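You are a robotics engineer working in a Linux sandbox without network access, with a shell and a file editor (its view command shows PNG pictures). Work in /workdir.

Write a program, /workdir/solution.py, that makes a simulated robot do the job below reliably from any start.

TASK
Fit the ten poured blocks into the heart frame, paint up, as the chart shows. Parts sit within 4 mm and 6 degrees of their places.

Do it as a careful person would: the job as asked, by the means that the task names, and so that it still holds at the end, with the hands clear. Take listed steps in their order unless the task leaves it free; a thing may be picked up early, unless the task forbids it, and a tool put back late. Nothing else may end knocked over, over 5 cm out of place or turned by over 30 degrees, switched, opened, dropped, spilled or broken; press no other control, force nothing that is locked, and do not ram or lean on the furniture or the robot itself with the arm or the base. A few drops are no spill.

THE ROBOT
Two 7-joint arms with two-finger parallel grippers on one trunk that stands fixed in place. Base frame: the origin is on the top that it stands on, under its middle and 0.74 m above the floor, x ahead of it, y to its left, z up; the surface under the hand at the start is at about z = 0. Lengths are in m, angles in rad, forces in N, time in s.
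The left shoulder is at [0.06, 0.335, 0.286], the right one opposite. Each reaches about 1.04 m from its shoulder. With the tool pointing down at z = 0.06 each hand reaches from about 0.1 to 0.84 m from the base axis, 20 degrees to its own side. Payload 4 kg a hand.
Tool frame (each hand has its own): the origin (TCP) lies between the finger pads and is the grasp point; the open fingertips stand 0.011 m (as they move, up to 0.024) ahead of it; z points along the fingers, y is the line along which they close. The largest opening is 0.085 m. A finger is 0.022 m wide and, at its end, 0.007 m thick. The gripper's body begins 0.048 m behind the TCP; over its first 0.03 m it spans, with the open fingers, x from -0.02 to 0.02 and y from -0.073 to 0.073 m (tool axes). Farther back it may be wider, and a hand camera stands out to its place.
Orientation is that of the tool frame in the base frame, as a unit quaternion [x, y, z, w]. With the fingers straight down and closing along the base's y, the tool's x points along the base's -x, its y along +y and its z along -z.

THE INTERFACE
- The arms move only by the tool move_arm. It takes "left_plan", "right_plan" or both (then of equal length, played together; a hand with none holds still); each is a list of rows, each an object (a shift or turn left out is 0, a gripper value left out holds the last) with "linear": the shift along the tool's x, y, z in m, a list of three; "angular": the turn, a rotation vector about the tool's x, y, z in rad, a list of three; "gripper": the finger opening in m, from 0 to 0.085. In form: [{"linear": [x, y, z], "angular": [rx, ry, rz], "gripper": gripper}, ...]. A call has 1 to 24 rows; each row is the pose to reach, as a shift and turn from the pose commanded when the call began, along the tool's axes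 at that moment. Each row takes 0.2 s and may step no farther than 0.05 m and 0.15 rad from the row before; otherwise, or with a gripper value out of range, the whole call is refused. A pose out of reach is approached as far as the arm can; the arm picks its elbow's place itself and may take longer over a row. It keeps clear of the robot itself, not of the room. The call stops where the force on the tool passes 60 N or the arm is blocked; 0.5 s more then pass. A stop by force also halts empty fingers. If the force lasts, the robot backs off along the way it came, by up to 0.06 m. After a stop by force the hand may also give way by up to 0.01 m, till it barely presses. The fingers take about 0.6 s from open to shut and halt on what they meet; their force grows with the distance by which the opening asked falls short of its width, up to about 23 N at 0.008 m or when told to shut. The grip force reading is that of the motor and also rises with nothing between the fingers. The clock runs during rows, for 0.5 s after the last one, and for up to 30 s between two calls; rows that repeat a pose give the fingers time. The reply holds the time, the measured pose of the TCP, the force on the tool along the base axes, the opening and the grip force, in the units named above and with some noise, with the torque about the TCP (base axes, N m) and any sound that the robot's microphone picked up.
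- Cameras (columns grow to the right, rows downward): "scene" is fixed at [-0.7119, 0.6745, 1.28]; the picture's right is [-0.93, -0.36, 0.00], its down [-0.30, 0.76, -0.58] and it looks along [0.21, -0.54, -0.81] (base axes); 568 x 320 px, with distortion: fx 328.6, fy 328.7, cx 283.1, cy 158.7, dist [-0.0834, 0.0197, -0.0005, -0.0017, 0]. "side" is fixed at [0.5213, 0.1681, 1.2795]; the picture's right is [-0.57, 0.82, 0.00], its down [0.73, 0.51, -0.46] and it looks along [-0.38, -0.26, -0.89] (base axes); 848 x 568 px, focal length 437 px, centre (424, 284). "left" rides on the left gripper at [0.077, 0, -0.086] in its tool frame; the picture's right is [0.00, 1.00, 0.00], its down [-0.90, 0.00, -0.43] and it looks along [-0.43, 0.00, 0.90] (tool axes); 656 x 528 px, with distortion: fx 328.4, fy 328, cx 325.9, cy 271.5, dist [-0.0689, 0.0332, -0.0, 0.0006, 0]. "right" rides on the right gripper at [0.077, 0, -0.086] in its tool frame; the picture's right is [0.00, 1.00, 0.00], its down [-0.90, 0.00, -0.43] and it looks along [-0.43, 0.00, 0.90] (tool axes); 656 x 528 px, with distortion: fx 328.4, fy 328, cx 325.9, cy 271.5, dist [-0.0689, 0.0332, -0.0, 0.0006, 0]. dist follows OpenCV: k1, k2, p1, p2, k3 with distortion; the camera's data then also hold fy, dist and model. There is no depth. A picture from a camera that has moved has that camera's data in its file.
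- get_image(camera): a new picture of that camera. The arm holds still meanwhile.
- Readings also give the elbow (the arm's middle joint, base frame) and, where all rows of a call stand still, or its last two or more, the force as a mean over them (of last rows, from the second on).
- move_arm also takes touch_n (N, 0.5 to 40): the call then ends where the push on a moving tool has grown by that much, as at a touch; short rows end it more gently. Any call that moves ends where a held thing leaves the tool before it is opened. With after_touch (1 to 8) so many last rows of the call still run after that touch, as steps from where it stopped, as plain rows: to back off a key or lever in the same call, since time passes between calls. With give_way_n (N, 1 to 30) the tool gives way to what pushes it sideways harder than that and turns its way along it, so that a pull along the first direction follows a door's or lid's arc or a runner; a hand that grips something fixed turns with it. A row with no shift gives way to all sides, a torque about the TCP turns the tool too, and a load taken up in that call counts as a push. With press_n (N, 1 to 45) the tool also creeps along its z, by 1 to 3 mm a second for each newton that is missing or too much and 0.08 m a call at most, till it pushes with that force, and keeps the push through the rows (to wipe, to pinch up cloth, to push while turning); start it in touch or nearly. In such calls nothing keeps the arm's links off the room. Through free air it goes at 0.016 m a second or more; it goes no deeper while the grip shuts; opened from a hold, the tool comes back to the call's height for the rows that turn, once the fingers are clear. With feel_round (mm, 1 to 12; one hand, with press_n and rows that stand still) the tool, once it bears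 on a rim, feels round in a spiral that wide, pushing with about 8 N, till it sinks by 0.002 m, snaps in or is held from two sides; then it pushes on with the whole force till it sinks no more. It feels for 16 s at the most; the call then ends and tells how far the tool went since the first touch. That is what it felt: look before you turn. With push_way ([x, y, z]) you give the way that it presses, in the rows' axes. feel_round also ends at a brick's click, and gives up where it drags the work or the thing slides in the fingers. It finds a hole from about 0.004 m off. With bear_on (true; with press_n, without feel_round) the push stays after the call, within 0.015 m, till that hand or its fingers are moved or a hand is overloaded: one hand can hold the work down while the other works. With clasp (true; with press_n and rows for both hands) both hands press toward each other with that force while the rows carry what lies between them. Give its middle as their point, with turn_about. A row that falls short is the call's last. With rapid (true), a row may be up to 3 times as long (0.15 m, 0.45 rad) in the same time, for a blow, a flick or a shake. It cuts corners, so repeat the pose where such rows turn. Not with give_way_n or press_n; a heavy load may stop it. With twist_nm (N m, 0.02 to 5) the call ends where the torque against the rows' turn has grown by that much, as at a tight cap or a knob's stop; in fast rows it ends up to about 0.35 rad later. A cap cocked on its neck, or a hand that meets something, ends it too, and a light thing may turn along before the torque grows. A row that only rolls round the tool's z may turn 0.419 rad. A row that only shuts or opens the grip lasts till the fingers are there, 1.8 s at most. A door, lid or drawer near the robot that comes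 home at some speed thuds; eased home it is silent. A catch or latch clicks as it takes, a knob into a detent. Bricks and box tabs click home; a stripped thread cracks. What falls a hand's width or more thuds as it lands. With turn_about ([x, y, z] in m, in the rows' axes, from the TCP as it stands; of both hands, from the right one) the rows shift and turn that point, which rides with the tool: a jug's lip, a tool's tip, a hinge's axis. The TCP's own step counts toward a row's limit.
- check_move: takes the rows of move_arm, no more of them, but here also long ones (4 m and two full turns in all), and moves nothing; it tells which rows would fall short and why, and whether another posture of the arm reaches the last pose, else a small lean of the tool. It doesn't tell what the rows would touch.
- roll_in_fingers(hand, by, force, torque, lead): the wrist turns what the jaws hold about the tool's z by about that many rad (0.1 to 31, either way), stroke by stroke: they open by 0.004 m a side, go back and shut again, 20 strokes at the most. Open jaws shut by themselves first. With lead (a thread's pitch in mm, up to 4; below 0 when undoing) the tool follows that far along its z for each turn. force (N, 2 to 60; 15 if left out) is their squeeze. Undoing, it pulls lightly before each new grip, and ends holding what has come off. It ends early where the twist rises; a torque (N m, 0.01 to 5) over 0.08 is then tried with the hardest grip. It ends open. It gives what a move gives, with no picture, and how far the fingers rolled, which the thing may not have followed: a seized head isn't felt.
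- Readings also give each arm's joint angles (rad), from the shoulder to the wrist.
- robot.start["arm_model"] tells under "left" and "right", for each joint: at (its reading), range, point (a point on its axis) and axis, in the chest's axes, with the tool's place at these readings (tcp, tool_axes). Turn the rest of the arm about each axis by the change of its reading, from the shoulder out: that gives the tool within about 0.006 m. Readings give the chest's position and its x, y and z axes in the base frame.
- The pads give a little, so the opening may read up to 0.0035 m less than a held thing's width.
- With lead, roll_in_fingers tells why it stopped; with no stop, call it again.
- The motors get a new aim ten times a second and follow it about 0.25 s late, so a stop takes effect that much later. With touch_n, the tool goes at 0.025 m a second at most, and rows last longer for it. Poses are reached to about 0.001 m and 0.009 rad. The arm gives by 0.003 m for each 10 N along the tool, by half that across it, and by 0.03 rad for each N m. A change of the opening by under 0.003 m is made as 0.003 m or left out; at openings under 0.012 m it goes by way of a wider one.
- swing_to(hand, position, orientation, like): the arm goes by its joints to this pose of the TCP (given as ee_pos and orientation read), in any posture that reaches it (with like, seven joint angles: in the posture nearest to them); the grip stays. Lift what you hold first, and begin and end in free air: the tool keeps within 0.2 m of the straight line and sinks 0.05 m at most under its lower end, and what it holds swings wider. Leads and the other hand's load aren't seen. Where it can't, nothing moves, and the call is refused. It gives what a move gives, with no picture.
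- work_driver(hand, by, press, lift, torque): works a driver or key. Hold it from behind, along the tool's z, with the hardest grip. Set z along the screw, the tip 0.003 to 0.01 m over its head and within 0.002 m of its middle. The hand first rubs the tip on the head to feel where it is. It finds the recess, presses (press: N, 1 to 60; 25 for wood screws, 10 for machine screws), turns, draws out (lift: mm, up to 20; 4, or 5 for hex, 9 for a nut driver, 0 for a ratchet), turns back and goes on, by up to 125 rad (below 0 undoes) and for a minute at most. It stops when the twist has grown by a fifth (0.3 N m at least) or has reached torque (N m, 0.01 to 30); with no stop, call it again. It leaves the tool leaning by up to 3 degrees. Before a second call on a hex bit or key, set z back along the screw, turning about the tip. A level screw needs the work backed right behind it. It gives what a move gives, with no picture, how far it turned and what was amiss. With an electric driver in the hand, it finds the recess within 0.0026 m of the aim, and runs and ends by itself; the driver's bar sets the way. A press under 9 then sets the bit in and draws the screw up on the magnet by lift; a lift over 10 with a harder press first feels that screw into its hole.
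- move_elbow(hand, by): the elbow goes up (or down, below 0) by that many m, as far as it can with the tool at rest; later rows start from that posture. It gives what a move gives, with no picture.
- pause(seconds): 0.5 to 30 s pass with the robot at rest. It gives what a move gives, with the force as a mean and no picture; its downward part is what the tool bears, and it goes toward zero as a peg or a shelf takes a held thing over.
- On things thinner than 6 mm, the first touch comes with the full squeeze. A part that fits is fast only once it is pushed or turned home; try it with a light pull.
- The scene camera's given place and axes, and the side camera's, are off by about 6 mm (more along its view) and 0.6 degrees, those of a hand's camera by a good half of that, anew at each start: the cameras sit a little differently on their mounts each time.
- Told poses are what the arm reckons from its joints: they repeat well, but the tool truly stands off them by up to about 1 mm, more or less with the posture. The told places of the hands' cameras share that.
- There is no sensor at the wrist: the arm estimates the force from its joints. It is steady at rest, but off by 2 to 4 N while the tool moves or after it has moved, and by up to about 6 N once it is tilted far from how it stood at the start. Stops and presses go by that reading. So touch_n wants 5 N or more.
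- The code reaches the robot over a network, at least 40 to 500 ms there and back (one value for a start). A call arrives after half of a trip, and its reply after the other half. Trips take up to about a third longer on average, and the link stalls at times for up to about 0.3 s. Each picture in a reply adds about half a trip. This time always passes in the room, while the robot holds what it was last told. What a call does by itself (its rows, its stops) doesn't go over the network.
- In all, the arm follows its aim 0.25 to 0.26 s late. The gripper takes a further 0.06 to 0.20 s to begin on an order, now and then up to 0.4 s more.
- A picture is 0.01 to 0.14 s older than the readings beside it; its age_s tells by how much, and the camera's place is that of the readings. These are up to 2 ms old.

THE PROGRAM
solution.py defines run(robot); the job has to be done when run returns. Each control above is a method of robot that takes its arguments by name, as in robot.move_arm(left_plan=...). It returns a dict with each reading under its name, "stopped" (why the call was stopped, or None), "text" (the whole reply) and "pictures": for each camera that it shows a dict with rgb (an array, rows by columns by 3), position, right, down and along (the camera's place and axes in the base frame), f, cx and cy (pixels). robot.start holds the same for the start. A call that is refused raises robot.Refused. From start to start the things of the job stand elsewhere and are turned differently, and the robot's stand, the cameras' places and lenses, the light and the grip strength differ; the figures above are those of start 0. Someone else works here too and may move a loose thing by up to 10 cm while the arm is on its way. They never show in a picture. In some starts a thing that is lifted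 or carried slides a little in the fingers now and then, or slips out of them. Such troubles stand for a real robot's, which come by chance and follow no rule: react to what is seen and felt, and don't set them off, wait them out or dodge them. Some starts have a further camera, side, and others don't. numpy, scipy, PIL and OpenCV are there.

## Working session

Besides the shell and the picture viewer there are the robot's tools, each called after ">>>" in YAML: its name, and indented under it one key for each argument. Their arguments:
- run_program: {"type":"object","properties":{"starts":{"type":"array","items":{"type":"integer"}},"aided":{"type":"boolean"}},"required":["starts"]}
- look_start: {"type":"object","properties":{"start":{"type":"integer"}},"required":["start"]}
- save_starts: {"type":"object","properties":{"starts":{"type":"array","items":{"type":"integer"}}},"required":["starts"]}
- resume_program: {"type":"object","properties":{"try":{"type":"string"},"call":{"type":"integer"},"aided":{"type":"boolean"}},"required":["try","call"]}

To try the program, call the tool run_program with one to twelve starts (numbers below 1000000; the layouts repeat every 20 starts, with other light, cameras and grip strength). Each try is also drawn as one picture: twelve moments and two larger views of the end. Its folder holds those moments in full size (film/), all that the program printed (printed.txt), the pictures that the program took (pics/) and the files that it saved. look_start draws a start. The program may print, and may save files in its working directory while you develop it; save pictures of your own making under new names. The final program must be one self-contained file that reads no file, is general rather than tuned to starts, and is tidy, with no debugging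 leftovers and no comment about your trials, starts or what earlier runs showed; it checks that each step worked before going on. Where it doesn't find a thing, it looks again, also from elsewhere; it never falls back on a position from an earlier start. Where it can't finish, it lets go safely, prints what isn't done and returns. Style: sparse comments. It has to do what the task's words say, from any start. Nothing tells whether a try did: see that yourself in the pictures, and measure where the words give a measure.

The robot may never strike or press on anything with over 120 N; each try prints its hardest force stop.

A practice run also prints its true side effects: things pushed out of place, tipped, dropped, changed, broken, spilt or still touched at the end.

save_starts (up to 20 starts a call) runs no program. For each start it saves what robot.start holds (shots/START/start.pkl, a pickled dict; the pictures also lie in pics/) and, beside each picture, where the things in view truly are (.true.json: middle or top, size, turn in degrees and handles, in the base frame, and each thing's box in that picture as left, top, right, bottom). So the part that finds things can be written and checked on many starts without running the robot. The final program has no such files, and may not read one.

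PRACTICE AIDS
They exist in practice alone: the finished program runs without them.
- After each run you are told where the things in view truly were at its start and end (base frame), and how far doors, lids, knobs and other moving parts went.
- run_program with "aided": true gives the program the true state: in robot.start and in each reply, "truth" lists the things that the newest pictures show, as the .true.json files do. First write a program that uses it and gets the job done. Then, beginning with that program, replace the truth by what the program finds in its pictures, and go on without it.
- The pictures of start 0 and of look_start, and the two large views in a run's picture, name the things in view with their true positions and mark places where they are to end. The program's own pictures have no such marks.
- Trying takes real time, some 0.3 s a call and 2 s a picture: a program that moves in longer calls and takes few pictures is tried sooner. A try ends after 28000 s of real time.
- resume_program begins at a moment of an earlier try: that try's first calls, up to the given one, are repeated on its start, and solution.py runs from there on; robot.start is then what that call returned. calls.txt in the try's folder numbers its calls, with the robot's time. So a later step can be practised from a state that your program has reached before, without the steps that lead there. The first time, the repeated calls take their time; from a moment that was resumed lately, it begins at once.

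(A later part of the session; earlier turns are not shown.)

```bash
cd /workdir && cat dev/p5_job.py
```

```text
GRIP_DEPTH, OPEN, HOVER = 9 * MM, 56 * MM, 45 * MM
Grasp = namedtuple("Grasp", "cost arm stance opening held")


def hand_gap(stance, opening, points):
    """The least gap between the hand and these points or the table."""
    tool = tool_at(stance)
    boxes = np.vstack([finger_boxes(opening), BODY_BOXES])
    local = apply(inv(tool), points)
    near = (norm(local[:, :2], axis=1) < 0.14) & (local[:, 2] < 0.06)
    lowest = tool[2, 3] + np.minimum(boxes[:, 0] * tool[2, :3], boxes[:, 1] * tool[2, :3]).sum(1).min()
    return min(box_gap(boxes, local[near]), lowest)


def load_gap(block, T, points):
    """The least gap between a carried block's box and these points."""
    box = np.array([[[*block.outline.min(0), -block.height], [*block.outline.max(0), 0]]])
    local = apply(inv(T), points)
    return box_gap(box, local[norm(local, axis=1) < 0.12])


def grasp_pose(flip, lean, shift, depth):
    """The tool's pose in a block's axes, with its fingertips that deep below the top."""
    return pose((0, shift, -depth), flip * np.pi / 2, lean) @ DOWN @ pose((0, 0, -finger_reach(WIDTH)))


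class Job:
    def __init__(self, robot):
        self.arms = [Arm(robot, "left"), Arm(robot, "right")]
        self.scene = Scene()
        self.arm = None
        self.held, self.held_seen = None, False

    # Moving and looking

    def route(self, arm, start, goal, opening, load=None):
        """Stances that lead clear of all things from start to goal; load is (block, its pose in the tool)."""
        points = self.scene.obstacles(load and load[0])
        lowest = min(start[2], goal[2])
        for rise, bulge in sorted(itertools.product((0, 0.015, 0.03, 0.06, 0.12, 0.2, 0.28), (0, -0.07, 0.07, -0.14)),
                                  key=lambda way: 3 * way[0] + abs(way[1])):
            arc = arm.arc(start, goal, bulge)
            arc[:, 2] = np.maximum(arc[:, 2], lowest + rise)
            if any(np.isinf(arm.strain(stance)) for stance in arc[1:-1]) and (bulge or rise):
                continue
            way = [start, *arc, goal]
            if all(hand_gap(stance, opening, points) > 0.012
                   and (not load or load_gap(load[0], tool_at(stance) @ load[1], points) > 0.005)
                   for stance in in_steps(list(arc), 0.02, 0.2)):
                return [s for s, before in zip(way[1:], way) if norm(s - before) > 1e-6] or [goal]
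        return None

    def travel(self, arm, goal, opening=None):
        load = (self.scene.held, self.held) if self.scene.held and arm is self.arm else None
        way = self.route(arm, arm.stance, goal, max(arm.opening, opening or 0), load)
        if way is None:
            raise Setback("there is no clear way")
        if not arm.follow(way, 0.03 if load else 0.045, opening):
            raise Setback("the move was cut short")

    def park(self, arm):
        spot = arm.upright(np.array([0.24, 0.56 * arm.side, 0.36]), 0)
        if norm(arm.stance[:3] - spot[:3]) > 0.03:
            self.travel(arm, arm.upright(spot[:3], np.clip(arm.roll(arm.stance), -2, 2)))

    def use(self, arm):
        for other in self.arms:
            if other is not arm:
                self.park(other)
        self.arm = arm

    def look(self, arm):
        view = arm.view()
        if self.scene.held and arm is self.arm:
            self.measure_held(view)
        self.scene.observe(view, arm.calibrated)
        return view

    def look_at(self, point, height, roll=None, arm=None):
        """Takes a picture from above the point with the arm that gets there best."""
        point = np.r_[point[:2], height]
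        if arm is None:
            arm = min(self.arms, key=lambda a: norm(a.upright(point, 0)[:3] - point) - 0.05 * (a is self.arm)
                      + 0.02 * a.strain(a.upright(point, 0)))
        self.use(arm)
        roll = np.clip(arm.roll(arm.stance), -2.2, 2.2) if roll is None else roll
        points = self.scene.obstacles(self.scene.held)
        for rise, turn in itertools.product((0, 0.06, 0.14, 0.24), (0, 1, -1)):
            stance = arm.upright(point + [0, 0, rise], np.clip(roll + turn, -2.5, 2.5))
            if hand_gap(stance, arm.opening, points) > 0.025:
                break
        self.travel(arm, stance)
        return self.look(arm)

    # Finding the things

    def survey(self):
        """Reads the chart, then finds the frame and the blocks in pictures from high up."""
        views = []
        for arm in self.arms:
            for stance in ([0.34, 0.24, 0.40, 0.15, -0.5], [0.28, 0.25, 0.40, 0.15, 0.2]):
                stance = arm.unwound(stance * np.array([1, arm.side, 1, arm.side, 1]))
                arm.follow([raised(arm.stance, max(0.33 - arm.stance[2], 0)), stance], 0.045, 0.085)
                views.append(arm.view())
        self.read_chart(views)
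        self.scene.search = PaintSearch(self.scene.blocks)
        for view in views:
            self.scene.observe(view, False)

    def read_chart(self, views):
        scene = self.scene
        for attempt in range(6):
            score, chart = max((search_chart(view) for view in views), key=lambda found: found[0])
            arm = self.arms[int(chart[1, 3] < 0) ^ (attempt // 2 % 2)]
            self.use(arm)
            if score > 0.15:
                scene.set_chart(chart)
                yaw = yaw_of(chart) + np.pi / 2
                spot = apply(pose(chart[:3, 3], yaw), [-0.065, 0, 0.165 + 0.02 * (attempt % 2)])
                self.travel(arm, arm.unwound(np.r_[spot, yaw, -0.55]))
            else:
                arm.follow([arm.unwound(np.array([0.3, 0.3 * arm.side * (attempt % 2), 0.42, 0.3 * arm.side, -0.6]))])
            views = [arm.view()]
            fit = max((fit_chart(views[0], T, scene.blocks) for T in (chart, search_chart(views[0])[1])),
                      key=lambda fit: fit.score)
            if fit.score > 0.8 and fit.seen > 0.93:
                scene.set_chart(fit.pose)
                read_paint(views[0], fit.pose, scene.blocks)
                return
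        raise Setback("the chart could not be read")

    def sweep(self, done):
        """Looks over the whole table, bit by bit, until done() holds."""
        for x, y in ((0.33, -0.12), (0.33, 0.15), (0.42, 0.42), (0.12, 0.6), (0.12, 0.08), (0.12, -0.08),
                     (0.42, -0.42), (0.12, -0.6)):
            if done():
                return
            self.look_at(np.array([x, y]), 0.3, 0.0)
        if not done():
            raise Setback("it is nowhere to be seen")

    def find_frame(self, arm=None):
        scene = self.scene
        if scene.frame is not None:
            for height in (0.19, 0.3):
                self.look_at(scene.frame[:3, 3], height, arm=arm)
                if scene.frame_seen:
                    return
        if scene.held:
            raise Setback("the frame is not where it was")
        self.sweep(lambda: scene.frame_seen)

    def find_block(self, block):
        scene = self.scene
        for height, roll in ((0.17, None), (0.14, -1.5), (0.2, 1.5)):
            for spot in sorted(scene.strangers, key=lambda spot: norm(spot - self.arm.stance[:3])):
                if block.pose is None and any(norm(spot - s) < 0.05 for s in scene.strangers):
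                    self.look_at(spot, height, roll)
        self.sweep(lambda: block.pose is not None)

    def calibrate(self, arm):
        """Finds how the arm's camera sits, by looking at the frame from three sides."""
        for _ in range(3):
            sightings = []
            start = 1.9 * np.sign(arm.roll(arm.stance) + 1e-6)
            for height, roll in ((0.22, start), (0.15, 0), (0.19, -start)):
                view = self.look_at(self.scene.frame[:3, 3], height, roll, arm)
                fit = fit_frame(view, self.scene.frame, self.scene.mask(view), 10)
                if fit.score > 0.7 and fit.seen > 0.4:
                    sightings.append((view, fit))
            if len(sightings) == 3:
                correction, error = fit_mount(sightings)
                if error < 0.8 * MM:
                    arm.mount, arm.calibrated = arm.mount @ correction, True
                    self.look(arm)
                    return
            self.find_frame()
        raise Setback("the camera could not be calibrated")

    # Choosing a grasp

    def cost_at(self, arm, stance, opening, points, needed):
        strain = arm.strain(stance)
        if np.isinf(strain):
            return strain
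        gap = hand_gap(stance, opening, points)
        return strain + 150 * max(needed + 0.006 - gap, 0) if gap > needed else np.inf

    def grasps(self, block, T, leans=(0,), shifts=(0,)):
        """The ways to take a block that stands at T, best first."""
        points = self.scene.obstacles(block)
        found = []
        for arm, flip, lean, shift in itertools.product(self.arms, (1, -1), leans, shifts):
            depth = min(block.height - 4 * MM - 11 * MM * abs(np.sin(lean)), 13 * MM) if lean else GRIP_DEPTH
            stance = arm.unwound(stance_of(T @ grasp_pose(flip, lean, shift, depth)))
            cost, opening = min((self.cost_at(arm, stance, opening, points, 0.5 * MM) + 40 * (OPEN - opening), opening)
                                for opening in (OPEN, 44 * MM))
            cost += (arm.strain(raised(stance, HOVER)) / 2 + 2 * abs(lean) + 60 * abs(shift) + 0.8 * (arm is not self.arm)
                     + 0.05 * abs(stance[3] - arm.stance[3]))
            if np.isfinite(cost):
                found.append(Grasp(cost, arm, stance, opening, inv(tool_at(stance)) @ T))
        return sorted(found, key=lambda grasp: grasp.cost)

    def direct_plans(self, block, T):
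        """Pairs of a grasp and the stance at which it puts the block in its place, best first."""
        plans = []
        for grasp in self.grasps(block, T):
            goal = grasp.arm.unwound(stance_for(self.scene.frame @ block.home, grasp.held))
            cost = self.cost_at(grasp.arm, goal, OPEN, self.scene.fixed, 0.006) + 0.1 * abs(goal[3] - grasp.stance[3])
            if np.isfinite(cost):
                plans.append((grasp._replace(cost=grasp.cost + cost), goal))
        return sorted(plans, key=lambda plan: plan[0].cost)

    def free_spots(self, arm, block, held, start):
        """Poses on the table, nearest first, at which this hold can leave the block for a direct grasp."""
        scene = self.scene
        points = scene.obstacles(block)
        spots = grid(np.arange(0.14, 0.52, 0.025), np.arange(-0.5, 0.51, 0.025)).reshape(-1, 2)
        room = cKDTree(points[:, :2]).query(spots)[0] - norm(block.outline, axis=1).max()
        detour = norm(spots - start[:2], axis=1) + 0.5 * norm(spots - scene.frame[:2, 3], axis=1)
        order = np.argsort(detour + 8 * np.maximum(0.04 - room, 0))
        yaw = yaw_of(tool_at(start) @ held)
        for k, turn in itertools.product(order[room[order] > 0.012], (0, 0.8, -0.8, 1.6, -1.6)):
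            T = pose((*spots[k], block.height), yaw + turn)
            goal = arm.unwound(stance_for(T, held))
            if self.cost_at(arm, goal, OPEN, points, 0.002) < 0.8:
                plans = self.direct_plans(block, T)
                if plans and plans[0][0].cost < 2.0:
                    yield T, goal

    def plans(self, block):
        """Grasps with their goals: in the frame if it can be, else on a spot from where it can."""
        T = self.scene.resting(block, block.pose)
        direct = self.direct_plans(block, T) if tilt_of(T) < 0.1 else []
        for grasp, goal in direct:
            if grasp.cost < 4:
                yield grasp, goal, None
        for grasp in self.grasps(block, T, (0, 0.25, -0.25, 0.45, -0.45, 0.65, -0.65, 0.85, -0.85), (0, 0.008, -0.008))[:16]:
            for spot, goal in itertools.islice(self.free_spots(grasp.arm, block, grasp.held, grasp.stance), 1):
                yield grasp, goal, spot
        for grasp, goal in direct:
            yield grasp, goal, None

    def carrying(self, stance, block, held):
        """The stance, lifted till the block's foot is above all other blocks."""
        tops = [TALL] + [b.pose[2, 3] for b in self.scene.standing(block)]
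        foot = block.corners(tool_at(stance) @ held)[:, 2].min()
        return raised(stance, max(max(tops) + 10 * MM - foot, 0))

    def feasible(self, block, grasp, goal):
        arm = grasp.arm
        hover = raised(grasp.stance, HOVER)
        up, over = (self.carrying(stance, block, grasp.held) for stance in (grasp.stance, goal))
        there = self.route(arm, arm.stance, hover, max(arm.opening, grasp.opening))
        back = self.route(arm, up, over, WIDTH, (block, grasp.held))
        return bool(there and back) and arm.reaches([*there, grasp.stance, up, *back, goal])

    # Handling a block

    def measure_held(self, view):
        """Finds the held block's pose anew, in case it has slid in the fingers."""
        block, tool = self.scene.held, self.arm.tool
        prior = tool @ self.held
        fit = fit_paint(view, block, prior, GRIPPED, view.free)
        shifted = abs((inv(prior) @ fit.pose)[1, 3]) > 0.6 * MM
        if shifted or fit.score < 0.95:
            starts = [prior @ pose((0, 0, z), roll=roll) for z in (0, -3 * MM, -6 * MM) for roll in (0, -0.2, 0.2)]
            slid = max((fit_paint(view, block, prior, SLID, view.free, start) for start in starts), key=lambda f: f.score)
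            if shifted or slid.score > fit.score + 0.03:
                fit = slid
        self.held_seen = fit.score > 0.75
        if self.held_seen:
            self.held = inv(tool) @ fit.pose
        block.pose = tool @ self.held

    def pick(self, block, grasp):
        arm, scene = grasp.arm, self.scene
        for _ in range(4):
            self.travel(arm, raised(grasp.stance, HOVER), grasp.opening)
            self.look(arm)
            if block not in scene.measured:
                block.pose = None
                self.look(arm)
                raise Setback("the block is not where it was")
            stance = arm.unwound(stance_for(scene.resting(block, block.pose), grasp.held), arm.roll(arm.stance))
            moved = np.abs((stance - grasp.stance) * [1, 1, 1, 0.1, 0.1]).max()
            grasp = grasp._replace(stance=stance)
            if moved > 0.02 or hand_gap(stance, grasp.opening, scene.obstacles(block)) < 0:
                raise Setback("the block has been moved")
            if moved < 0.01:
                break
        if not arm.follow([raised(stance, HOVER - 0.01), stance], 0.005, touch_n=8):
            raise Setback("the fingers met something on the way down")
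        arm.grip(0.0)
        if abs(arm.opening - WIDTH + 1.5 * MM) > 3.5 * MM:
            arm.grip(grasp.opening)
            raise Setback("the fingers did not close on the block's sides")
        before = block.pose
        self.look(arm)
        block.pose = before if block.pose is None else block.pose
        scene.held, self.held = block, inv(arm.tool) @ block.pose
        if not arm.follow([self.carrying(arm.stance, block, self.held)], 0.015):
            raise Setback("the lift was cut short")

    def release(self, opening=OPEN):
        arm, block = self.arm, self.scene.held
        block.pose = arm.tool @ self.held
        arm.grip(opening)
        self.scene.held = None
        arm.follow([raised(arm.stance, dz) for dz in (0.004, 0.012, 0.06)], 0.025)
        self.look(arm)

    def set_down(self, block, spot):
        arm = self.arm
        self.travel(arm, self.carrying(arm.unwound(stance_for(spot, self.held)), block, self.held))
        self.look(arm)
        if load_gap(block, spot, self.scene.obstacles(block)) < 0.003:
            raise Setback("the spot is not free")
        goal = arm.unwound(stance_for(spot, self.held), arm.roll(arm.stance))
        arm.follow([raised(goal, 0.008)], 0.005, touch_n=8)
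        arm.follow([raised(goal, -1.5 * MM)], 0.0015, touch_n=6)
        if arm.stance[2] > goal[2] + 4 * MM:
            raise Setback("the block did not get down to the table")
        self.release()

    def aim(self, block, offset, rise=0.0):
        """The stance that brings the held block to this offset from its place."""
        T = self.scene.frame @ pose((*offset, rise)) @ block.home
        return stance_for(levelled(T, T[2, 3]), self.held)

    def line_up(self, block):
        """Brings the block over its way in, as seen with the frame in one picture."""
        arm, scene = self.arm, self.scene
        self.travel(arm, self.carrying(arm.unwound(self.aim(block, scene.entry(block)[0])), block, self.held))
        for _ in range(7):
            self.look(arm)
            if not scene.frame_seen:
                self.find_frame(arm)
            offset, room = scene.entry(block)
            goal = arm.unwound(self.aim(block, offset), arm.roll(arm.stance))
            if room < 0.2 * MM:
                raise Setback("there is no room for the block")
            if not self.held_seen or abs(goal[4]) > 0.2 or hand_gap(goal, WIDTH, scene.obstacles(block)) < -1.0 * MM:
                raise Setback("the block sits badly in the fingers")
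            tops = [FRAME_TOP] + [b.pose[2, 3] for b in scene.in_frame(block) if abs(b.strip - block.strip) < 2]
            hover = raised(goal, max(tops) - (FRAME_TOP - RECESS) + 5 * MM)
            error = np.abs(arm.stance - hover) * [1, 1, 0.05, 0.05, 0.03]
            if norm(error) < max(0.4 * room, 0.7 * MM):
                return [hover, goal]
            if norm(error) > 0.012:
                self.travel(arm, self.carrying(arm.unwound(goal), block, self.held))
                continue
            way = [raised(hover, max(arm.stance[2] - hover[2] - 4 * MM, 0)), hover]
            if room > 2.4 * MM and norm(error) < 0.005:
                return [*way, goal]
            if not arm.follow(way, 0.008):
                raise Setback("the move was cut short")
        raise Setback("the block could not be lined up")

    def insert(self, block):
        arm, scene = self.arm, self.scene
        for _ in range(3):
            *way, goal = self.line_up(block)
            arm.follow([*way, raised(goal, 1.0 * MM)], 0.0028, touch_n=6)
            self.look(arm)
            if scene.frame_seen and arm.stance[2] < self.aim(block, (0, 0))[2] + 4 * MM:
                break
            arm.follow([self.carrying(arm.stance, block, self.held)], 0.008)
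        else:
            raise Setback("the block does not go in")
        seat = arm.unwound(self.aim(block, scene.seat(block)), arm.roll(arm.stance))
        arm.follow([raised(seat, 0.8 * MM), raised(seat, -0.5 * MM)], 0.0015, touch_n=10)
        self.release()
        if not scene.placed(block):
            raise Setback("the block is not in its place")

    def advance(self, block):
        """Brings a block into the frame, or to a spot from where that can be done."""
        if block.pose is None:
            self.find_block(block)
        for grasp, goal, spot in self.plans(block):
            self.use(grasp.arm)
            if not grasp.arm.calibrated:
                return self.calibrate(grasp.arm)
            if self.feasible(block, grasp, goal):
                self.pick(block, grasp)
                return self.insert(block) if spot is None else self.set_down(block, spot)
        raise Setback("no grasp reaches the block")

    def recover(self):
        """Leaves the hand empty and in free air, with whatever it held standing on the table."""
        arm, scene, block = self.arm, self.scene, self.scene.held
        for attempt in range(3):
            arm.grip(0.0 if scene.held else max(arm.opening, 44 * MM))
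            if scene.held and arm.opening < 0.015:
                scene.held = block.pose = None
                arm.grip(OPEN)
            if not scene.held:
                break
            try:
                arm.follow([self.carrying(arm.stance, block, self.held)], 0.01)
                spots = self.free_spots(arm, block, self.held, arm.stance)
                for spot, _ in itertools.islice(spots, 5 * attempt, 5 * attempt + 1):
                    self.set_down(block, spot)
            except Setback:
                continue
        if scene.held:
            arm.follow([raised(arm.stance, block.height - arm.stance[2] - 0.01)], 0.002, touch_n=6)
            self.release()
        arm.follow([raised(arm.stance, max(0.15 - arm.stance[2], 0))], 0.02)
        self.look(arm)

    def next_block(self):
        """The chart's order is low, medium, tall; a strip is filled from the lobes down."""
        left = [b for b in self.scene.blocks if not self.scene.placed(b)]
        ready = [b for k, b in enumerate(left) if b.height == left[0].height and all(a.strip != b.strip for a in left[:k])]

        def effort(block):
            plans = [] if block.pose is None else self.direct_plans(block, self.scene.resting(block, block.pose))
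            return plans[0][0].cost if plans else 10

        return min(ready, key=effort, default=None)

    def confirm(self):
        """Measures all blocks anew from above; one that is not seen in its place counts as lost."""
        scene, seen = self.scene, set()
        arm = self.arm if self.arm.calibrated else None
        for roll in (None, 1.6, -1.6):
            self.look_at(scene.frame[:3, 3], 0.17, roll, arm)
            seen |= scene.measured
            if len(seen) == len(scene.blocks):
                break
        for block in set(scene.blocks) - seen:
            block.pose = None
        return all(scene.placed(block) for block in scene.blocks)

    def work(self):
        self.survey()
        if self.scene.frame is None:
            self.find_frame()
        failures = Counter()
        for _ in range(60):
            block = self.next_block()
            try:
                if block is not None:
                    self.advance(block)
                elif self.confirm():
                    return
            except Setback as setback:
                print(f"{block.name if block else 'last check'}: {setback}")
                self.recover()
                failures[block] += 1
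                if failures[block] > 6:
                    return

    def withdraw(self):
        for arm in self.arms:
            arm.follow([raised(arm.stance, max(0.3 - arm.stance[2], 0))], 0.03)


def run(robot):
    job = Job(robot)
    try:
        job.work()
    except (Setback, robot.Refused) as reason:
        print("Stopped:", reason)
    job.withdraw()
    left = [b.name for b in job.scene.blocks if job.scene.frame is None or not job.scene.placed(b)]
    print("Not done: " + ", ".join(left) if left else "All ten blocks are in their places.")
```

```bash
cd /workdir && cat dev/tail.py dev/rp.py dev/sum.sh dev/ed.py dev/build.sh; ls runs/007_start1 runs/007_start1/pics | head -30
```

```text
# ---- dev logging ----
import time as _time, pickle as _pickle, traceback as _tb
np.set_printoptions(linewidth=220, suppress=True, precision=2)
_S = dict(t=0, pic=0, call=0)
def _tw(T): return to_twist(T) * 1000
def _st(s): return '(%.1f %.1f %.1f | %.3f %.3f)' % (s[0]*1e3, s[1]*1e3, s[2]*1e3, s[3], s[4])
class _Robot:
    def __init__(s, r): s.r = r; s.start = r.start; s.Refused = r.Refused
    def move_arm(s, **k):
        o = s.r.move_arm(**k); _S['t'] = o['t']; _S['last'] = o; _S['call'] += 1
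        if o['stopped'] or 'sound' in o['text'].lower() or 'heard' in o['text'].lower(): print('   STOP', o['stopped'], '|', [l for l in o['text'].split('\n') if not l.startswith(('left_', 'right_', 'chest', 't:'))])
        return o
    def check_move(s, **k):
        _S['call'] += 1
        try: o = s.r.check_move(**k)
        except s.r.Refused as e: print('   check refused', e); raise
        if 'fall short' in o['text']: print('   check', o['text'][:330])
        return o
    def get_image(s, **k):
        _S['pic'] += 1; _S['call'] += 1
        return s.r.get_image(**k)
_REC = []
def _save(): _pickle.dump(_REC, open('rec.pkl', 'wb'))
def _wrap(cls, name, after=None, before=None):
    f = getattr(cls, name)
    def g(self, *a, **k):
        if before: before(self, *a, **k)
        r = f(self, *a, **k)
        if after: after(self, r, *a, **k)
        return r
    setattr(cls, name, g)
def _follow(a, r, st, *x, **k):
    o = _S['last']
    print('  c%d t%.0f %s ->' % (_S['call'], _S['t'], a.name[0]), _st(st[-1]), 'err', (a.stance - st[-1]) * 1000, 'F', o[a.name + '_ft_force'], 'w%.1f' % (a.opening * 1e3), 'q3,7', o[a.name + '_joint angles'][2], o[a.name + '_joint angles'][6], '' if r else 'FAILED')
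_wrap(Arm, 'follow', _follow)
_wrap(Arm, 'grip', lambda a, r, o: print('  c%d grip %.1f -> %.1f' % (_S['call'], o * 1e3, a.opening * 1e3)))
_wrap(Arm, 'view', lambda a, v: _REC.append(dict(arm=a.name, tool=a.tool, mount=a.mount, opening=a.opening, cal=a.calibrated, call=_S['call'], state=_state())))
def _state():
    j = _S['job']; s = j.scene
    return dict(frame=s.frame, chart=s.chart, poses=[b.pose for b in s.blocks], held=s.held and s.blocks.index(s.held), grip=j.held, strangers=list(s.strangers))
_wrap(Job, '__init__', lambda j, r, robot: _S.update(job=j))
def _obs(s, r, view, cal):
    F = s.frame
    print('  pic%d frame' % _S['pic'], None if F is None else '%s (%.1f %.1f %.1f %.3f)' % (s.frame_seen, *F[:3, 3] * 1e3, yaw_of(F)), 'fit', _S.pop('ff', None), 'missing', [k for k, b in enumerate(s.blocks) if b.pose is None], 'measured', sorted(s.blocks.index(b) for b in s.measured), 'strangers', [(round(x[0], 2), round(x[1], 2)) for x in np.array(s.strangers).tolist()], 'low', _S.pop('low', '')[:90])
_wrap(Scene, 'observe', _obs)
_ff = fit_frame
def fit_frame(*a, **k):
    f = _ff(*a, **k); _S.setdefault('ff', '%.2f/%.2f' % (f.score, f.seen)); return f
_fp = fit_paint
def fit_paint(view, block, *a, **k):
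    f = _fp(view, block, *a, **k)
    if f.seen > .4 and f.score < .9: _S['low'] = _S.get('low', '') + ' %d:%.2f/%.2f' % ([p[0] for p in PIECES].index(block.name), f.score, f.seen)
    _S.setdefault('sc', []).append(round(f.score, 2))
    return f
_fm = fit_mount
def fit_mount(s):
    m, e = _fm(s); print('  mount', _tw(m), 'err %.2f' % (e * 1e3)); return m, e
_fc = fit_chart
def fit_chart(*a):
    f = _fc(*a); print('  chart %.2f/%.2f' % (f.score, f.seen), f.pose[:3, 3] * 1e3); return f
_sc = search_chart
def search_chart(v):
    f = _sc(v); print('  search chart %.2f' % f[0], f[1][:3, 3] * 1e3, '%.2f' % (yaw_of(f[1]) + np.pi / 2)); return f
def _held(j, r, view):
    flip = 1 if j.held[0, 1] < 0 else -1
    print('  held', j.held_seen, _S.pop('sc', [])[:3], _tw(grasp_pose(flip, 0, 0, GRIP_DEPTH) @ j.held)); _S.pop('low', 0)
_wrap(Job, 'measure_held', _held, lambda *a: _S.update(sc=[]))
_wrap(Job, 'pick', lambda j, *a: _held(j, 0, 0))
_wrap(Job, 'advance', before=lambda j, b: print('== c%d t%.0f block' % (_S['call'], _S['t']), j.scene.blocks.index(b), b.name, None if b.pose is None else b.pose[:3, 3] * 1e3))
_wrap(Job, 'feasible', lambda j, r, b, g, goal: print('  plan', g.arm.name, 'cost %.2f' % g.cost, _st(g.stance), _st(goal), r))
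_wrap(Job, 'recover', before=lambda j: print('  RECOVER'))
_wrap(Scene, 'entry', lambda s, r, b: print('  entry', r[0] * 1e3, 'room %.2f' % (r[1] * 1e3), 'now', _tw(inv(s.frame @ b.home) @ b.pose)))
_wrap(Scene, 'seat', lambda s, r, b: print('  seat', r * 1e3, 'now', _tw(inv(s.frame @ b.home) @ b.pose)))
def _offs(j, *a):
    s = j.scene
    print('  in frame:', ' '.join('%d(%.1f %.1f %.1f %.1f°)' % (s.blocks.index(b), *(o := inv(s.frame @ b.home) @ b.pose)[:3, 3] * 1e3, np.degrees(yaw_of(o))) for b in s.in_frame()))
_wrap(Job, 'release', _offs); _wrap(Job, 'confirm', _offs)
_wrap(Job, 'survey', lambda j, r: _pickle.dump([b.paint for b in j.scene.blocks], open('paint.pkl', 'wb')))
_run = run
def run(robot):
    t = _time.time(); c = _time.process_time()
    try: _run(_Robot(robot))
    except Exception: print(_tb.format_exc())
    _save()
    print('robot time %.0f real %.0f cpu %.0f pics %d' % (_S['t'], _time.time() - t, _time.process_time() - c, _S['pic']))
import sys,glob,pickle,json,time,re,os; sys.path.insert(0,'dev')
from src import *
np.set_printoptions(linewidth=200,suppress=True,precision=2)
class Run:
    def __init__(s,n):
        a,b=str(n).split('/'); s.d=f'runs/{int(a):03d}_start{b}'
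        s.files=[f for f in sorted(glob.glob(s.d+'/pics/*.png'),key=lambda f:int(os.path.basename(f).split('_')[0])) if not os.path.basename(f).startswith('000')]
        s.log=open(s.d+'/printed.txt').read().split('\n'); s.rec=pickle.load(open(s.d+'/rec.pkl','rb'))
        s.files=s.files[len(s.files)-len(s.rec):]
        s.B=[Block(*p) for p in PIECES]; s.search=None
        if os.path.exists(s.d+'/paint.pkl'):
            for b,p in zip(s.B,pickle.load(open(s.d+'/paint.pkl','rb'))): b.paint=p
    def view(s,k):
        f=s.files[k-1]; p=json.load(open(f[:-3]+'json')); p['rgb']=cv2.imread(f)[...,::-1]; r=s.rec[k-1]
        return View(p,r['mount'],r['tool'],r['opening'])
    def scene(s,k):
        """the state just before picture k"""
        st=s.rec[k-1]['state']; S=Scene(); S.blocks=s.B; s.search=s.search or PaintSearch(s.B); S.search=s.search
        S.set_chart(st['chart'] if st['chart'] is not None else s.rec[-1]['state']['chart']); S.frame=st['frame']; S.strangers=list(st['strangers'])
        for b,T in zip(s.B,st['poses']): b.pose=T
        S.held=None if st['held'] is None else s.B[st['held']]
        if S.held: S.held.pose=s.rec[k-1]['tool']@st['grip']
        return S
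def show(ims,cols=2,scale=1,name='v/a.png'):
    ims=[np.clip(i,0,255).astype(np.uint8) for i in ims]
    while len(ims)%cols: ims.append(ims[0]*0)
    im=np.vstack([np.hstack(ims[i:i+cols]) for i in range(0,len(ims),cols)])
    cv2.imwrite(name,cv2.resize(im[...,::-1],None,fx=scale,fy=scale,interpolation=cv2.INTER_AREA if scale<1 else cv2.INTER_LINEAR))
def overlay(v,st):
    im=v.rgb.astype(np.uint8).copy()
    def poly(T,P,c): cv2.polylines(im,[(v.project(apply(T,P))*8).astype(np.int32)],True,c,1,cv2.LINE_AA,3)
    if st['frame'] is not None: poly(st['frame'],OPENING,(0,0,255))
    for p,T in zip(PIECES,st['poses']):
        if T is not None and apply(inv(v.pose),T[:3,3])[2]>.05: poly(T,Block(*p).outline,(0,255,0))
    return im
if __name__=='__main__':
    r=Run(sys.argv[1]); ks=[int(k) for k in sys.argv[2].split(',')]
    ims=[]
    for k in ks:
        v=r.view(k); im=overlay(v,r.rec[min(k,len(r.rec)-1)]['state']) if len(sys.argv)>5 else v.rgb.astype(np.uint8); cv2.putText(im,str(k),(8,24),0,.8,(0,255,0),2); ims.append(im)
    show(ims,int(sys.argv[3]) if len(sys.argv)>3 else 2,float(sys.argv[4]) if len(sys.argv)>4 else 1)
#!/bin/bash
for f in runs/$(printf %03d $1)_start${2:-*}; do echo "#### $f"; grep -v "^  c[0-9]* t\|^  pic\|^  entry\|^  seat\|^  held\|^  c[0-9]* grip\|search chart\|^  plan.*True\|^  in frame\|^== \|^  chart 0.9\|^  mount\|RECOVER" $f/printed.txt | cut -c1-150 | uniq -c | head -${3:-25}; grep "in frame" $f/printed.txt | tail -1; done
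def sub(f,a,b):
    f='/workdir/dev/'+f; s=open(f).read(); assert s.count(a)==1,(s.count(a),a); open(f,'w').write(s.replace(a,b))
def block(f,start,end,new):
    f='/workdir/dev/'+f; s=open(f).read(); assert s.count(start)==1,(s.count(start),start); i=s.index(start); j=s.index(end,i+1) if end else len(s); open(f,'w').write(s[:i]+new+s[j:])
P1,P2,P3,P4,P5='p1_geometry.py','p2_vision.py','p3_arm.py','p4_scene.py','p5_job.py'
#!/bin/bash
cd /workdir; cat dev/p[0-9]_*.py > dev/src.py
if [ "$1" = dev ]; then cat dev/src.py dev/tail.py > solution.py; fi
if [ "$1" = final ]; then cp dev/src.py solution.py; fi
runs/007_start1:
calls.txt
film
film.png
paint.pkl
pics
printed.txt
rec.pkl
solution.py

runs/007_start1/pics:
000_left.json
000_left.png
000_right.json
000_right.png
000_scene.json
000_scene.png
000_side.json
000_side.png
006_left.json
006_left.png
008_left.json
008_left.png
011_right.json
011_right.png
013_right.json
013_right.png
017_left.json
017_left.png
020_left.json
```

```bash
cd /workdir && python3 dev/rp.py 7/1 45,46,47,48,49,50 3 1 && sed -n 1,400p runs/007_start1/printed.txt | cut -c1-200 | sed -n 60,150p
```

```text
== c44 t86 block 0 left low block [110.28 -76.03  19.97]
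  plan right cost 1.55 (110.3 -76.0 34.3 | -4.117 0.000) (397.0 170.7 54.7 | -3.141 0.001) True
  c46 t90 r -> (110.3 -76.0 79.3 | -4.117 0.000) err [-1.78  0.63  2.24 -1.42 -7.89] F [1.7, 1.7, 1.4] w55.9 q3,7 1.332 -1.178 
  pic19 frame False (368.0 99.3 29.4 -1.570) fit 0.00/0.00 missing [] measured [0] strangers [] low 
  c48 t93 r -> (113.1 -72.7 34.3 | -4.122 0.000) err [ 0.35  0.18  0.04 -5.45  0.82] F [-0.7, 1.1, 0.7] w55.9 q3,7 1.121 -0.977 
  c49 grip 0.0 -> 35.1
  pic20 frame False (368.0 99.3 29.4 -1.570) fit 0.00/0.00 missing [] measured [0] strangers [] low 
  c51 t96 r -> (113.3 -72.4 85.8 | -4.127 0.001) err [ 0.2  -0.7   0.27  0.    0.26] F [0.5, 1.7, -0.4] w35.1 q3,7 1.316 -1.236 
  held True [0.0, 0.0, 0.0] [ 0.46  0.12  0.56 -4.13 -2.87  4.8 ]
  entry [ 3.75 -1.  ] room 3.04 now [ 243.31 -284.1   -19.6    -3.93    0.81 -981.15]
  c52 t100 r -> (395.8 167.4 85.8 | -3.146 0.004) err [-1.    1.08  0.55  0.27  5.87] F [-0.5, -0.4, -0.2] w35.1 q3,7 0.874 -0.508 
  held True [0.89, 0.94, 0.94] [ 0.35 -2.33  1.91 33.04 -2.58  6.16]
  pic21 frame True (367.9 98.8 28.8 -1.570) fit 0.97/0.48 missing [] measured [1, 2] strangers [] low 
  entry [ 3.75 -1.  ] room 3.04 now [ 1.97 -4.36 34.15 43.55  1.5   1.68]
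  c54 t104 r -> (398.7 166.8 53.0 | -3.147 -0.033) err [ 0.72 -0.05  1.46  1.66  3.06] F [-0.5, 0.9, 4.1] w35.1 q3,7 0.852 -0.48 
  held True [0.94, 0.94, 0.94] [ 0.36 -2.33  1.9  33.24 -2.47  5.81]
  pic22 frame True (368.4 98.7 28.9 -1.567) fit 0.82/0.37 missing [] measured [] strangers [] low 
  seat [-0.88  0.  ] now [ 3.94 -0.53  2.51  4.09 -3.81 -1.62]
  c56 t106 r -> (399.9 171.5 51.5 | -3.144 -0.033) err [ 0.35 -0.67  2.83 -3.76  3.25] F [-0.8, -2.6, 8.3] w35.1 q3,7 0.848 -0.489 
  c57 grip 56.0 -> 55.9
  c58 t110 r -> (400.2 170.8 114.2 | -3.148 -0.030) err [ 0.    0.8  -3.5   1.96 -5.99] F [0.0, 1.6, 0.3] w55.9 q3,7 0.86 -0.531 
  pic23 frame True (368.5 98.8 28.9 -1.570) fit 0.99/0.66 missing [] measured [0, 1, 2] strangers [] low 
  in frame: 0(0.1 -1.4 0.1 -0.1°) 1(0.9 0.2 0.0 -0.1°)
== c59 t110 block 5 upper right medium block [ 272.4  -180.74   31.22]
  plan right cost 1.06 (272.4 -180.7 45.3 | -2.345 0.000) (429.7 63.2 65.2 | 0.001 0.000) True
  c61 t113 r -> (272.4 -180.7 90.3 | -2.345 0.000) err [ 0.5  -0.06 -0.16  0.16  2.33] F [0.4, 2.2, 0.0] w55.9 q3,7 0.745 0.805 
  pic24 frame False (368.5 98.8 28.9 -1.570) fit 0.00/0.00 missing [] measured [5] strangers [] low 
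  c63 t116 r -> (274.5 -180.1 45.3 | -2.338 0.000) err [-0.33 -0.43 -0.66  1.92 -2.35] F [0.2, 2.2, 2.1] w55.9 q3,7 0.515 1.03 
  c64 grip 0.0 -> 35.1
  pic25 frame False (368.5 98.8 28.9 -1.570) fit 0.00/0.00 missing [] measured [5] strangers [] low 
  c66 t118 r -> (274.4 -180.5 96.9 | -2.338 -0.002) err [-0.3  -0.1  -0.23  0.01  1.29] F [0.2, 1.3, -1.0] w35.1 q3,7 0.773 0.775 
  held True [0.97, 0.0, 0.0] [-0.4   0.    0.46 -0.72 -4.24 -1.41]
  entry [-1.5  -2.75] room 3.08 now [  243.83  -155.24   -20.15     0.24     0.12 -2340.4 ]
  c68 t124 r -> (426.9 64.3 96.9 | 0.003 -0.001) err [-0.33 -0.18 -0.08  3.44  6.74] F [0.2, 0.6, 0.0] w35.1 q3,7 0.101 2.396 
  held True [0.9, 0.95, 0.95] [-0.37 -0.28 -4.64 60.85 -3.63 -1.65]
  pic26 frame True (367.6 98.6 28.8 -1.568) fit 0.97/0.40 missing [] measured [0, 1] strangers [] low 
  entry [-2. -3.] room 3.09 now [-1.22 -2.64 27.04 54.53 -8.69  1.77]
  c70 t128 r -> (427.3 64.7 70.7 | 0.005 0.061) err [ 0.22  0.35  0.79 -0.45 -0.87] F [0.5, 0.8, 3.0] w35.1 q3,7 0.065 2.428 
  held True [0.94, 0.95, 0.95] [-0.42 -0.19 -6.57 81.61 -3.45 -0.47]
  pic27 frame True (367.6 99.5 29.0 -1.571) fit 0.95/0.35 missing [] measured [0, 1] strangers [] low 
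  seat [1.13 0.62] now [-1.79 -2.71 -0.2  22.84 -0.32  4.06]
  c72 t130 r -> (431.3 62.2 71.2 | 0.000 0.082) err [-0.78 -0.12  0.24 -3.87 -3.56] F [-0.7, 1.9, 2.4] w35.1 q3,7 0.056 2.44 
  c73 grip 56.0 -> 55.9
  c74 t133 r -> (430.8 62.2 130.2 | -0.006 0.084) err [ 0.    0.4   1.2   2.33 -5.98] F [-0.2, 1.0, 0.0] w55.9 q3,7 0.073 2.433 
  pic28 frame True (367.8 99.4 29.0 -1.570) fit 1.00/0.55 missing [] measured [0, 1, 3, 5, 9] strangers [] low 
  in frame: 0(-0.1 -1.2 0.1 -0.1°) 1(0.8 0.6 0.1 -0.2°) 5(-0.1 -0.5 0.0 0.2°)
== c75 t133 block 6 middle right medium block [286.18 331.94  31.02]
  plan right cost 1.30 (286.2 331.9 45.3 | -1.122 0.000) (384.3 63.7 65.3 | -3.141 0.000) True
  c77 t136 r -> (286.2 331.9 90.3 | -1.122 0.000) err [-1.18 -0.94 -1.56  4.44 -8.27] F [0.5, 2.0, 0.8] w55.9 q3,7 0.335 0.876 
  pic29 frame False (367.8 99.4 29.0 -1.570) fit 0.94/0.10 missing [] measured [4, 6] strangers [] low 
  c79 t139 r -> (287.7 331.1 45.3 | -1.121 0.000) err [ 0.17  0.09  0.44 -0.27  9.53] F [-0.8, 0.7, 2.1] w55.9 q3,7 0.316 0.894 
  c80 grip 0.0 -> 35.1
  pic30 frame False (367.8 99.4 29.0 -1.570) fit 0.00/0.02 missing [] measured [6] strangers [] low 
  c82 t142 r -> (287.9 331.3 107.1 | -1.122 0.010) err [-0.3   0.3   0.24  0.02 -4.02] F [-0.9, 1.5, -0.7] w35.1 q3,7 0.363 0.883 
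  held True [0.98, 0.99, 0.0] [  0.44   0.76  -0.66 -10.51  -2.7    2.84]
  entry [-1.75 -3.75] room 2.99 now [-268.6   -96.32  -19.68   -0.41    0.33 2022.48]
  c83 t146 r -> (379.6 65.9 107.0 | -3.144 0.011) err [-0.5  -0.23 -0.35 -3.45 -2.5 ] F [-0.9, 1.7, 0.9] w35.1 q3,7 0.799 -0.384 
  held True [0.97, 0.97, 0.97] [  0.46   0.96  -2.54 -15.16   1.71  10.84]
  pic31 frame True (368.1 98.8 29.2 -1.571) fit 0.96/0.60 missing [] measured [0, 1, 5, 9] strangers [] low  7:0.30/0.58 9:0.82/0.64
  entry [-1.75 -4.25] room 3.07 now [-2.06 -4.58 38.78 -4.99 -0.04  5.18]
  c85 t150 r -> (379.2 65.4 68.9 | -3.153 0.015) err [ 0.57 -0.55  0.29  1.15  0.81] F [-0.4, 1.4, 5.0] w35.1 q3,7 0.775 -0.339 
  held True [0.97] [  0.45   0.96  -2.54 -15.1    2.32  10.77]
  pic32 frame True (368.0 98.7 29.0 -1.569) fit 0.98/0.52 missing [] measured [0, 1, 5] strangers [] low 
  seat [1.13 0.12] now [-1.44 -3.58  1.45  2.5   5.57 -1.17]
  c87 t152 r -> (383.5 62.3 67.2 | -3.150 0.015) err [-1.52  1.29  1.96 -1.25 -3.12] F [-3.5, 1.9, 8.3] w35.1 q3,7 0.771 -0.337 
  c88 grip 56.0 -> 55.9
  c89 t155 r -> (381.9 63.3 129.2 | -3.152 0.014) err [ 1.2  -0.6  -2.5  -0.01 -0.01] F [0.0, 1.9, 0.4] w55.9 q3,7 0.819 -0.396 
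  pic33 frame True (368.0 99.0 29.4 -1.569) fit 0.98/0.66 missing [] measured [0, 1, 5, 6, 9] strangers [] low  7:0.62/0.97 7:0.63/0.98
  in frame: 0(-0.1 -1.4 0.0 -0.0°) 1(0.8 0.3 0.1 -0.3°) 5(-0.0 -0.8 0.0 0.1°) 6(0.1 -2.1 0.1 -0.5°)
== c90 t155 block 7 lower right medium block [161.43 101.54  30.97]
  plan right cost 0.79 (161.4 101.5 45.3 | -1.712 0.000) (347.0 63.2 65.6 | 0.002 0.001) True
  c92 t158 r -> (161.4 101.5 90.3 | -1.712 0.000) err [-0.13  0.06 -0.86  3.92 -5.06] F [1.2, 1.9, 0.7] w55.9 q3,7 0.433 0.41 
  pic34 frame True (368.7 99.4 29.1 -1.570) fit 0.82/0.28 missing [] measured [7] strangers [] low 
  c94 t161 r -> (161.0 101.3 45.3 | -1.711 0.000) err [-0.28 -0.69  0.04 -1.1  -0.4 ] F [-1.0, 1.6, 1.9] w55.9 q3,7 0.389 0.483 
  c95 grip 0.0 -> 35.1
  pic35 frame False (368.7 99.4 29.1 -1.570) fit 0.55/0.14 missing [] measured [7] strangers [] low 
  c97 t164 r -> (160.7 100.5 106.3 | -1.712 -0.000) err [ 0.2   0.4   0.22 -0.    0.4 ] F [-0.3, 1.5, -1.2] w35.1 q3,7 0.447 0.403 
  held True [0.99, 0.99, 0.0] [-0.31 -0.69  0.25  1.76  5.9   1.32]
  entry [-6.   -5.75] room 1.28 now [  -37.57  -186.61   -19.8      1.59    -1.39 -1711.53]
  c98 t168 r -> (342.6 69.4 106.3 | -0.001 0.002) err [-0.21 -0.56 -1.26 -3.12  0.24] F [-1.1, 1.6, -0.1] w35.1 q3,7 -0.03 2.168 
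  held True [0.97] [-0.31 -0.73  0.28  2.58  5.94  1.89]
  pic36 frame True (367.6 99.0 28.4 -1.571) fit 0.85/0.58 missing [] measured [0, 5, 9] strangers [] low 
  entry [-6.   -5.75] room 1.28 now [-5.81 -4.81 40.59  0.02  6.43 -2.12]
  c100 t170 r -> (341.5 69.0 99.9 | -0.002 0.003) err [-0.19  0.63  0.57  3.89 -0.57] F [0.7, 1.9, 0.6] w35.1 q3,7 -0.031 2.168 
  held True [0.97] [-0.32 -0.75  0.31  3.38  5.97  1.69]
  pic37 frame True (367.7 99.4 28.7 -1.571) fit 0.80/0.53 missing [] measured [0, 5, 9] strangers [] low 
  entry [-6.   -5.75] room 1.28 now [-6.19 -6.18 35.76  2.2   6.88  3.6 ]
  c102 t173 r -> (341.7 69.4 65.7 | -0.002 0.003) err [-0.42  0.23 -0.04 -4.39 -3.38] F [-0.8, 1.8, 1.2] w35.1 q3,7 -0.021 2.164 
  held True [0.97] [-0.32 -0.77  0.33  4.13  5.98  2.18]
  pic38 frame True (368.4 98.7 28.7 -1.571) fit 0.81/0.47 missing [] measured [5, 6] strangers [] low 
  seat [ 0.12 -1.25] now [-6.97 -6.75  1.14  4.01  1.75 -3.9 ]
```

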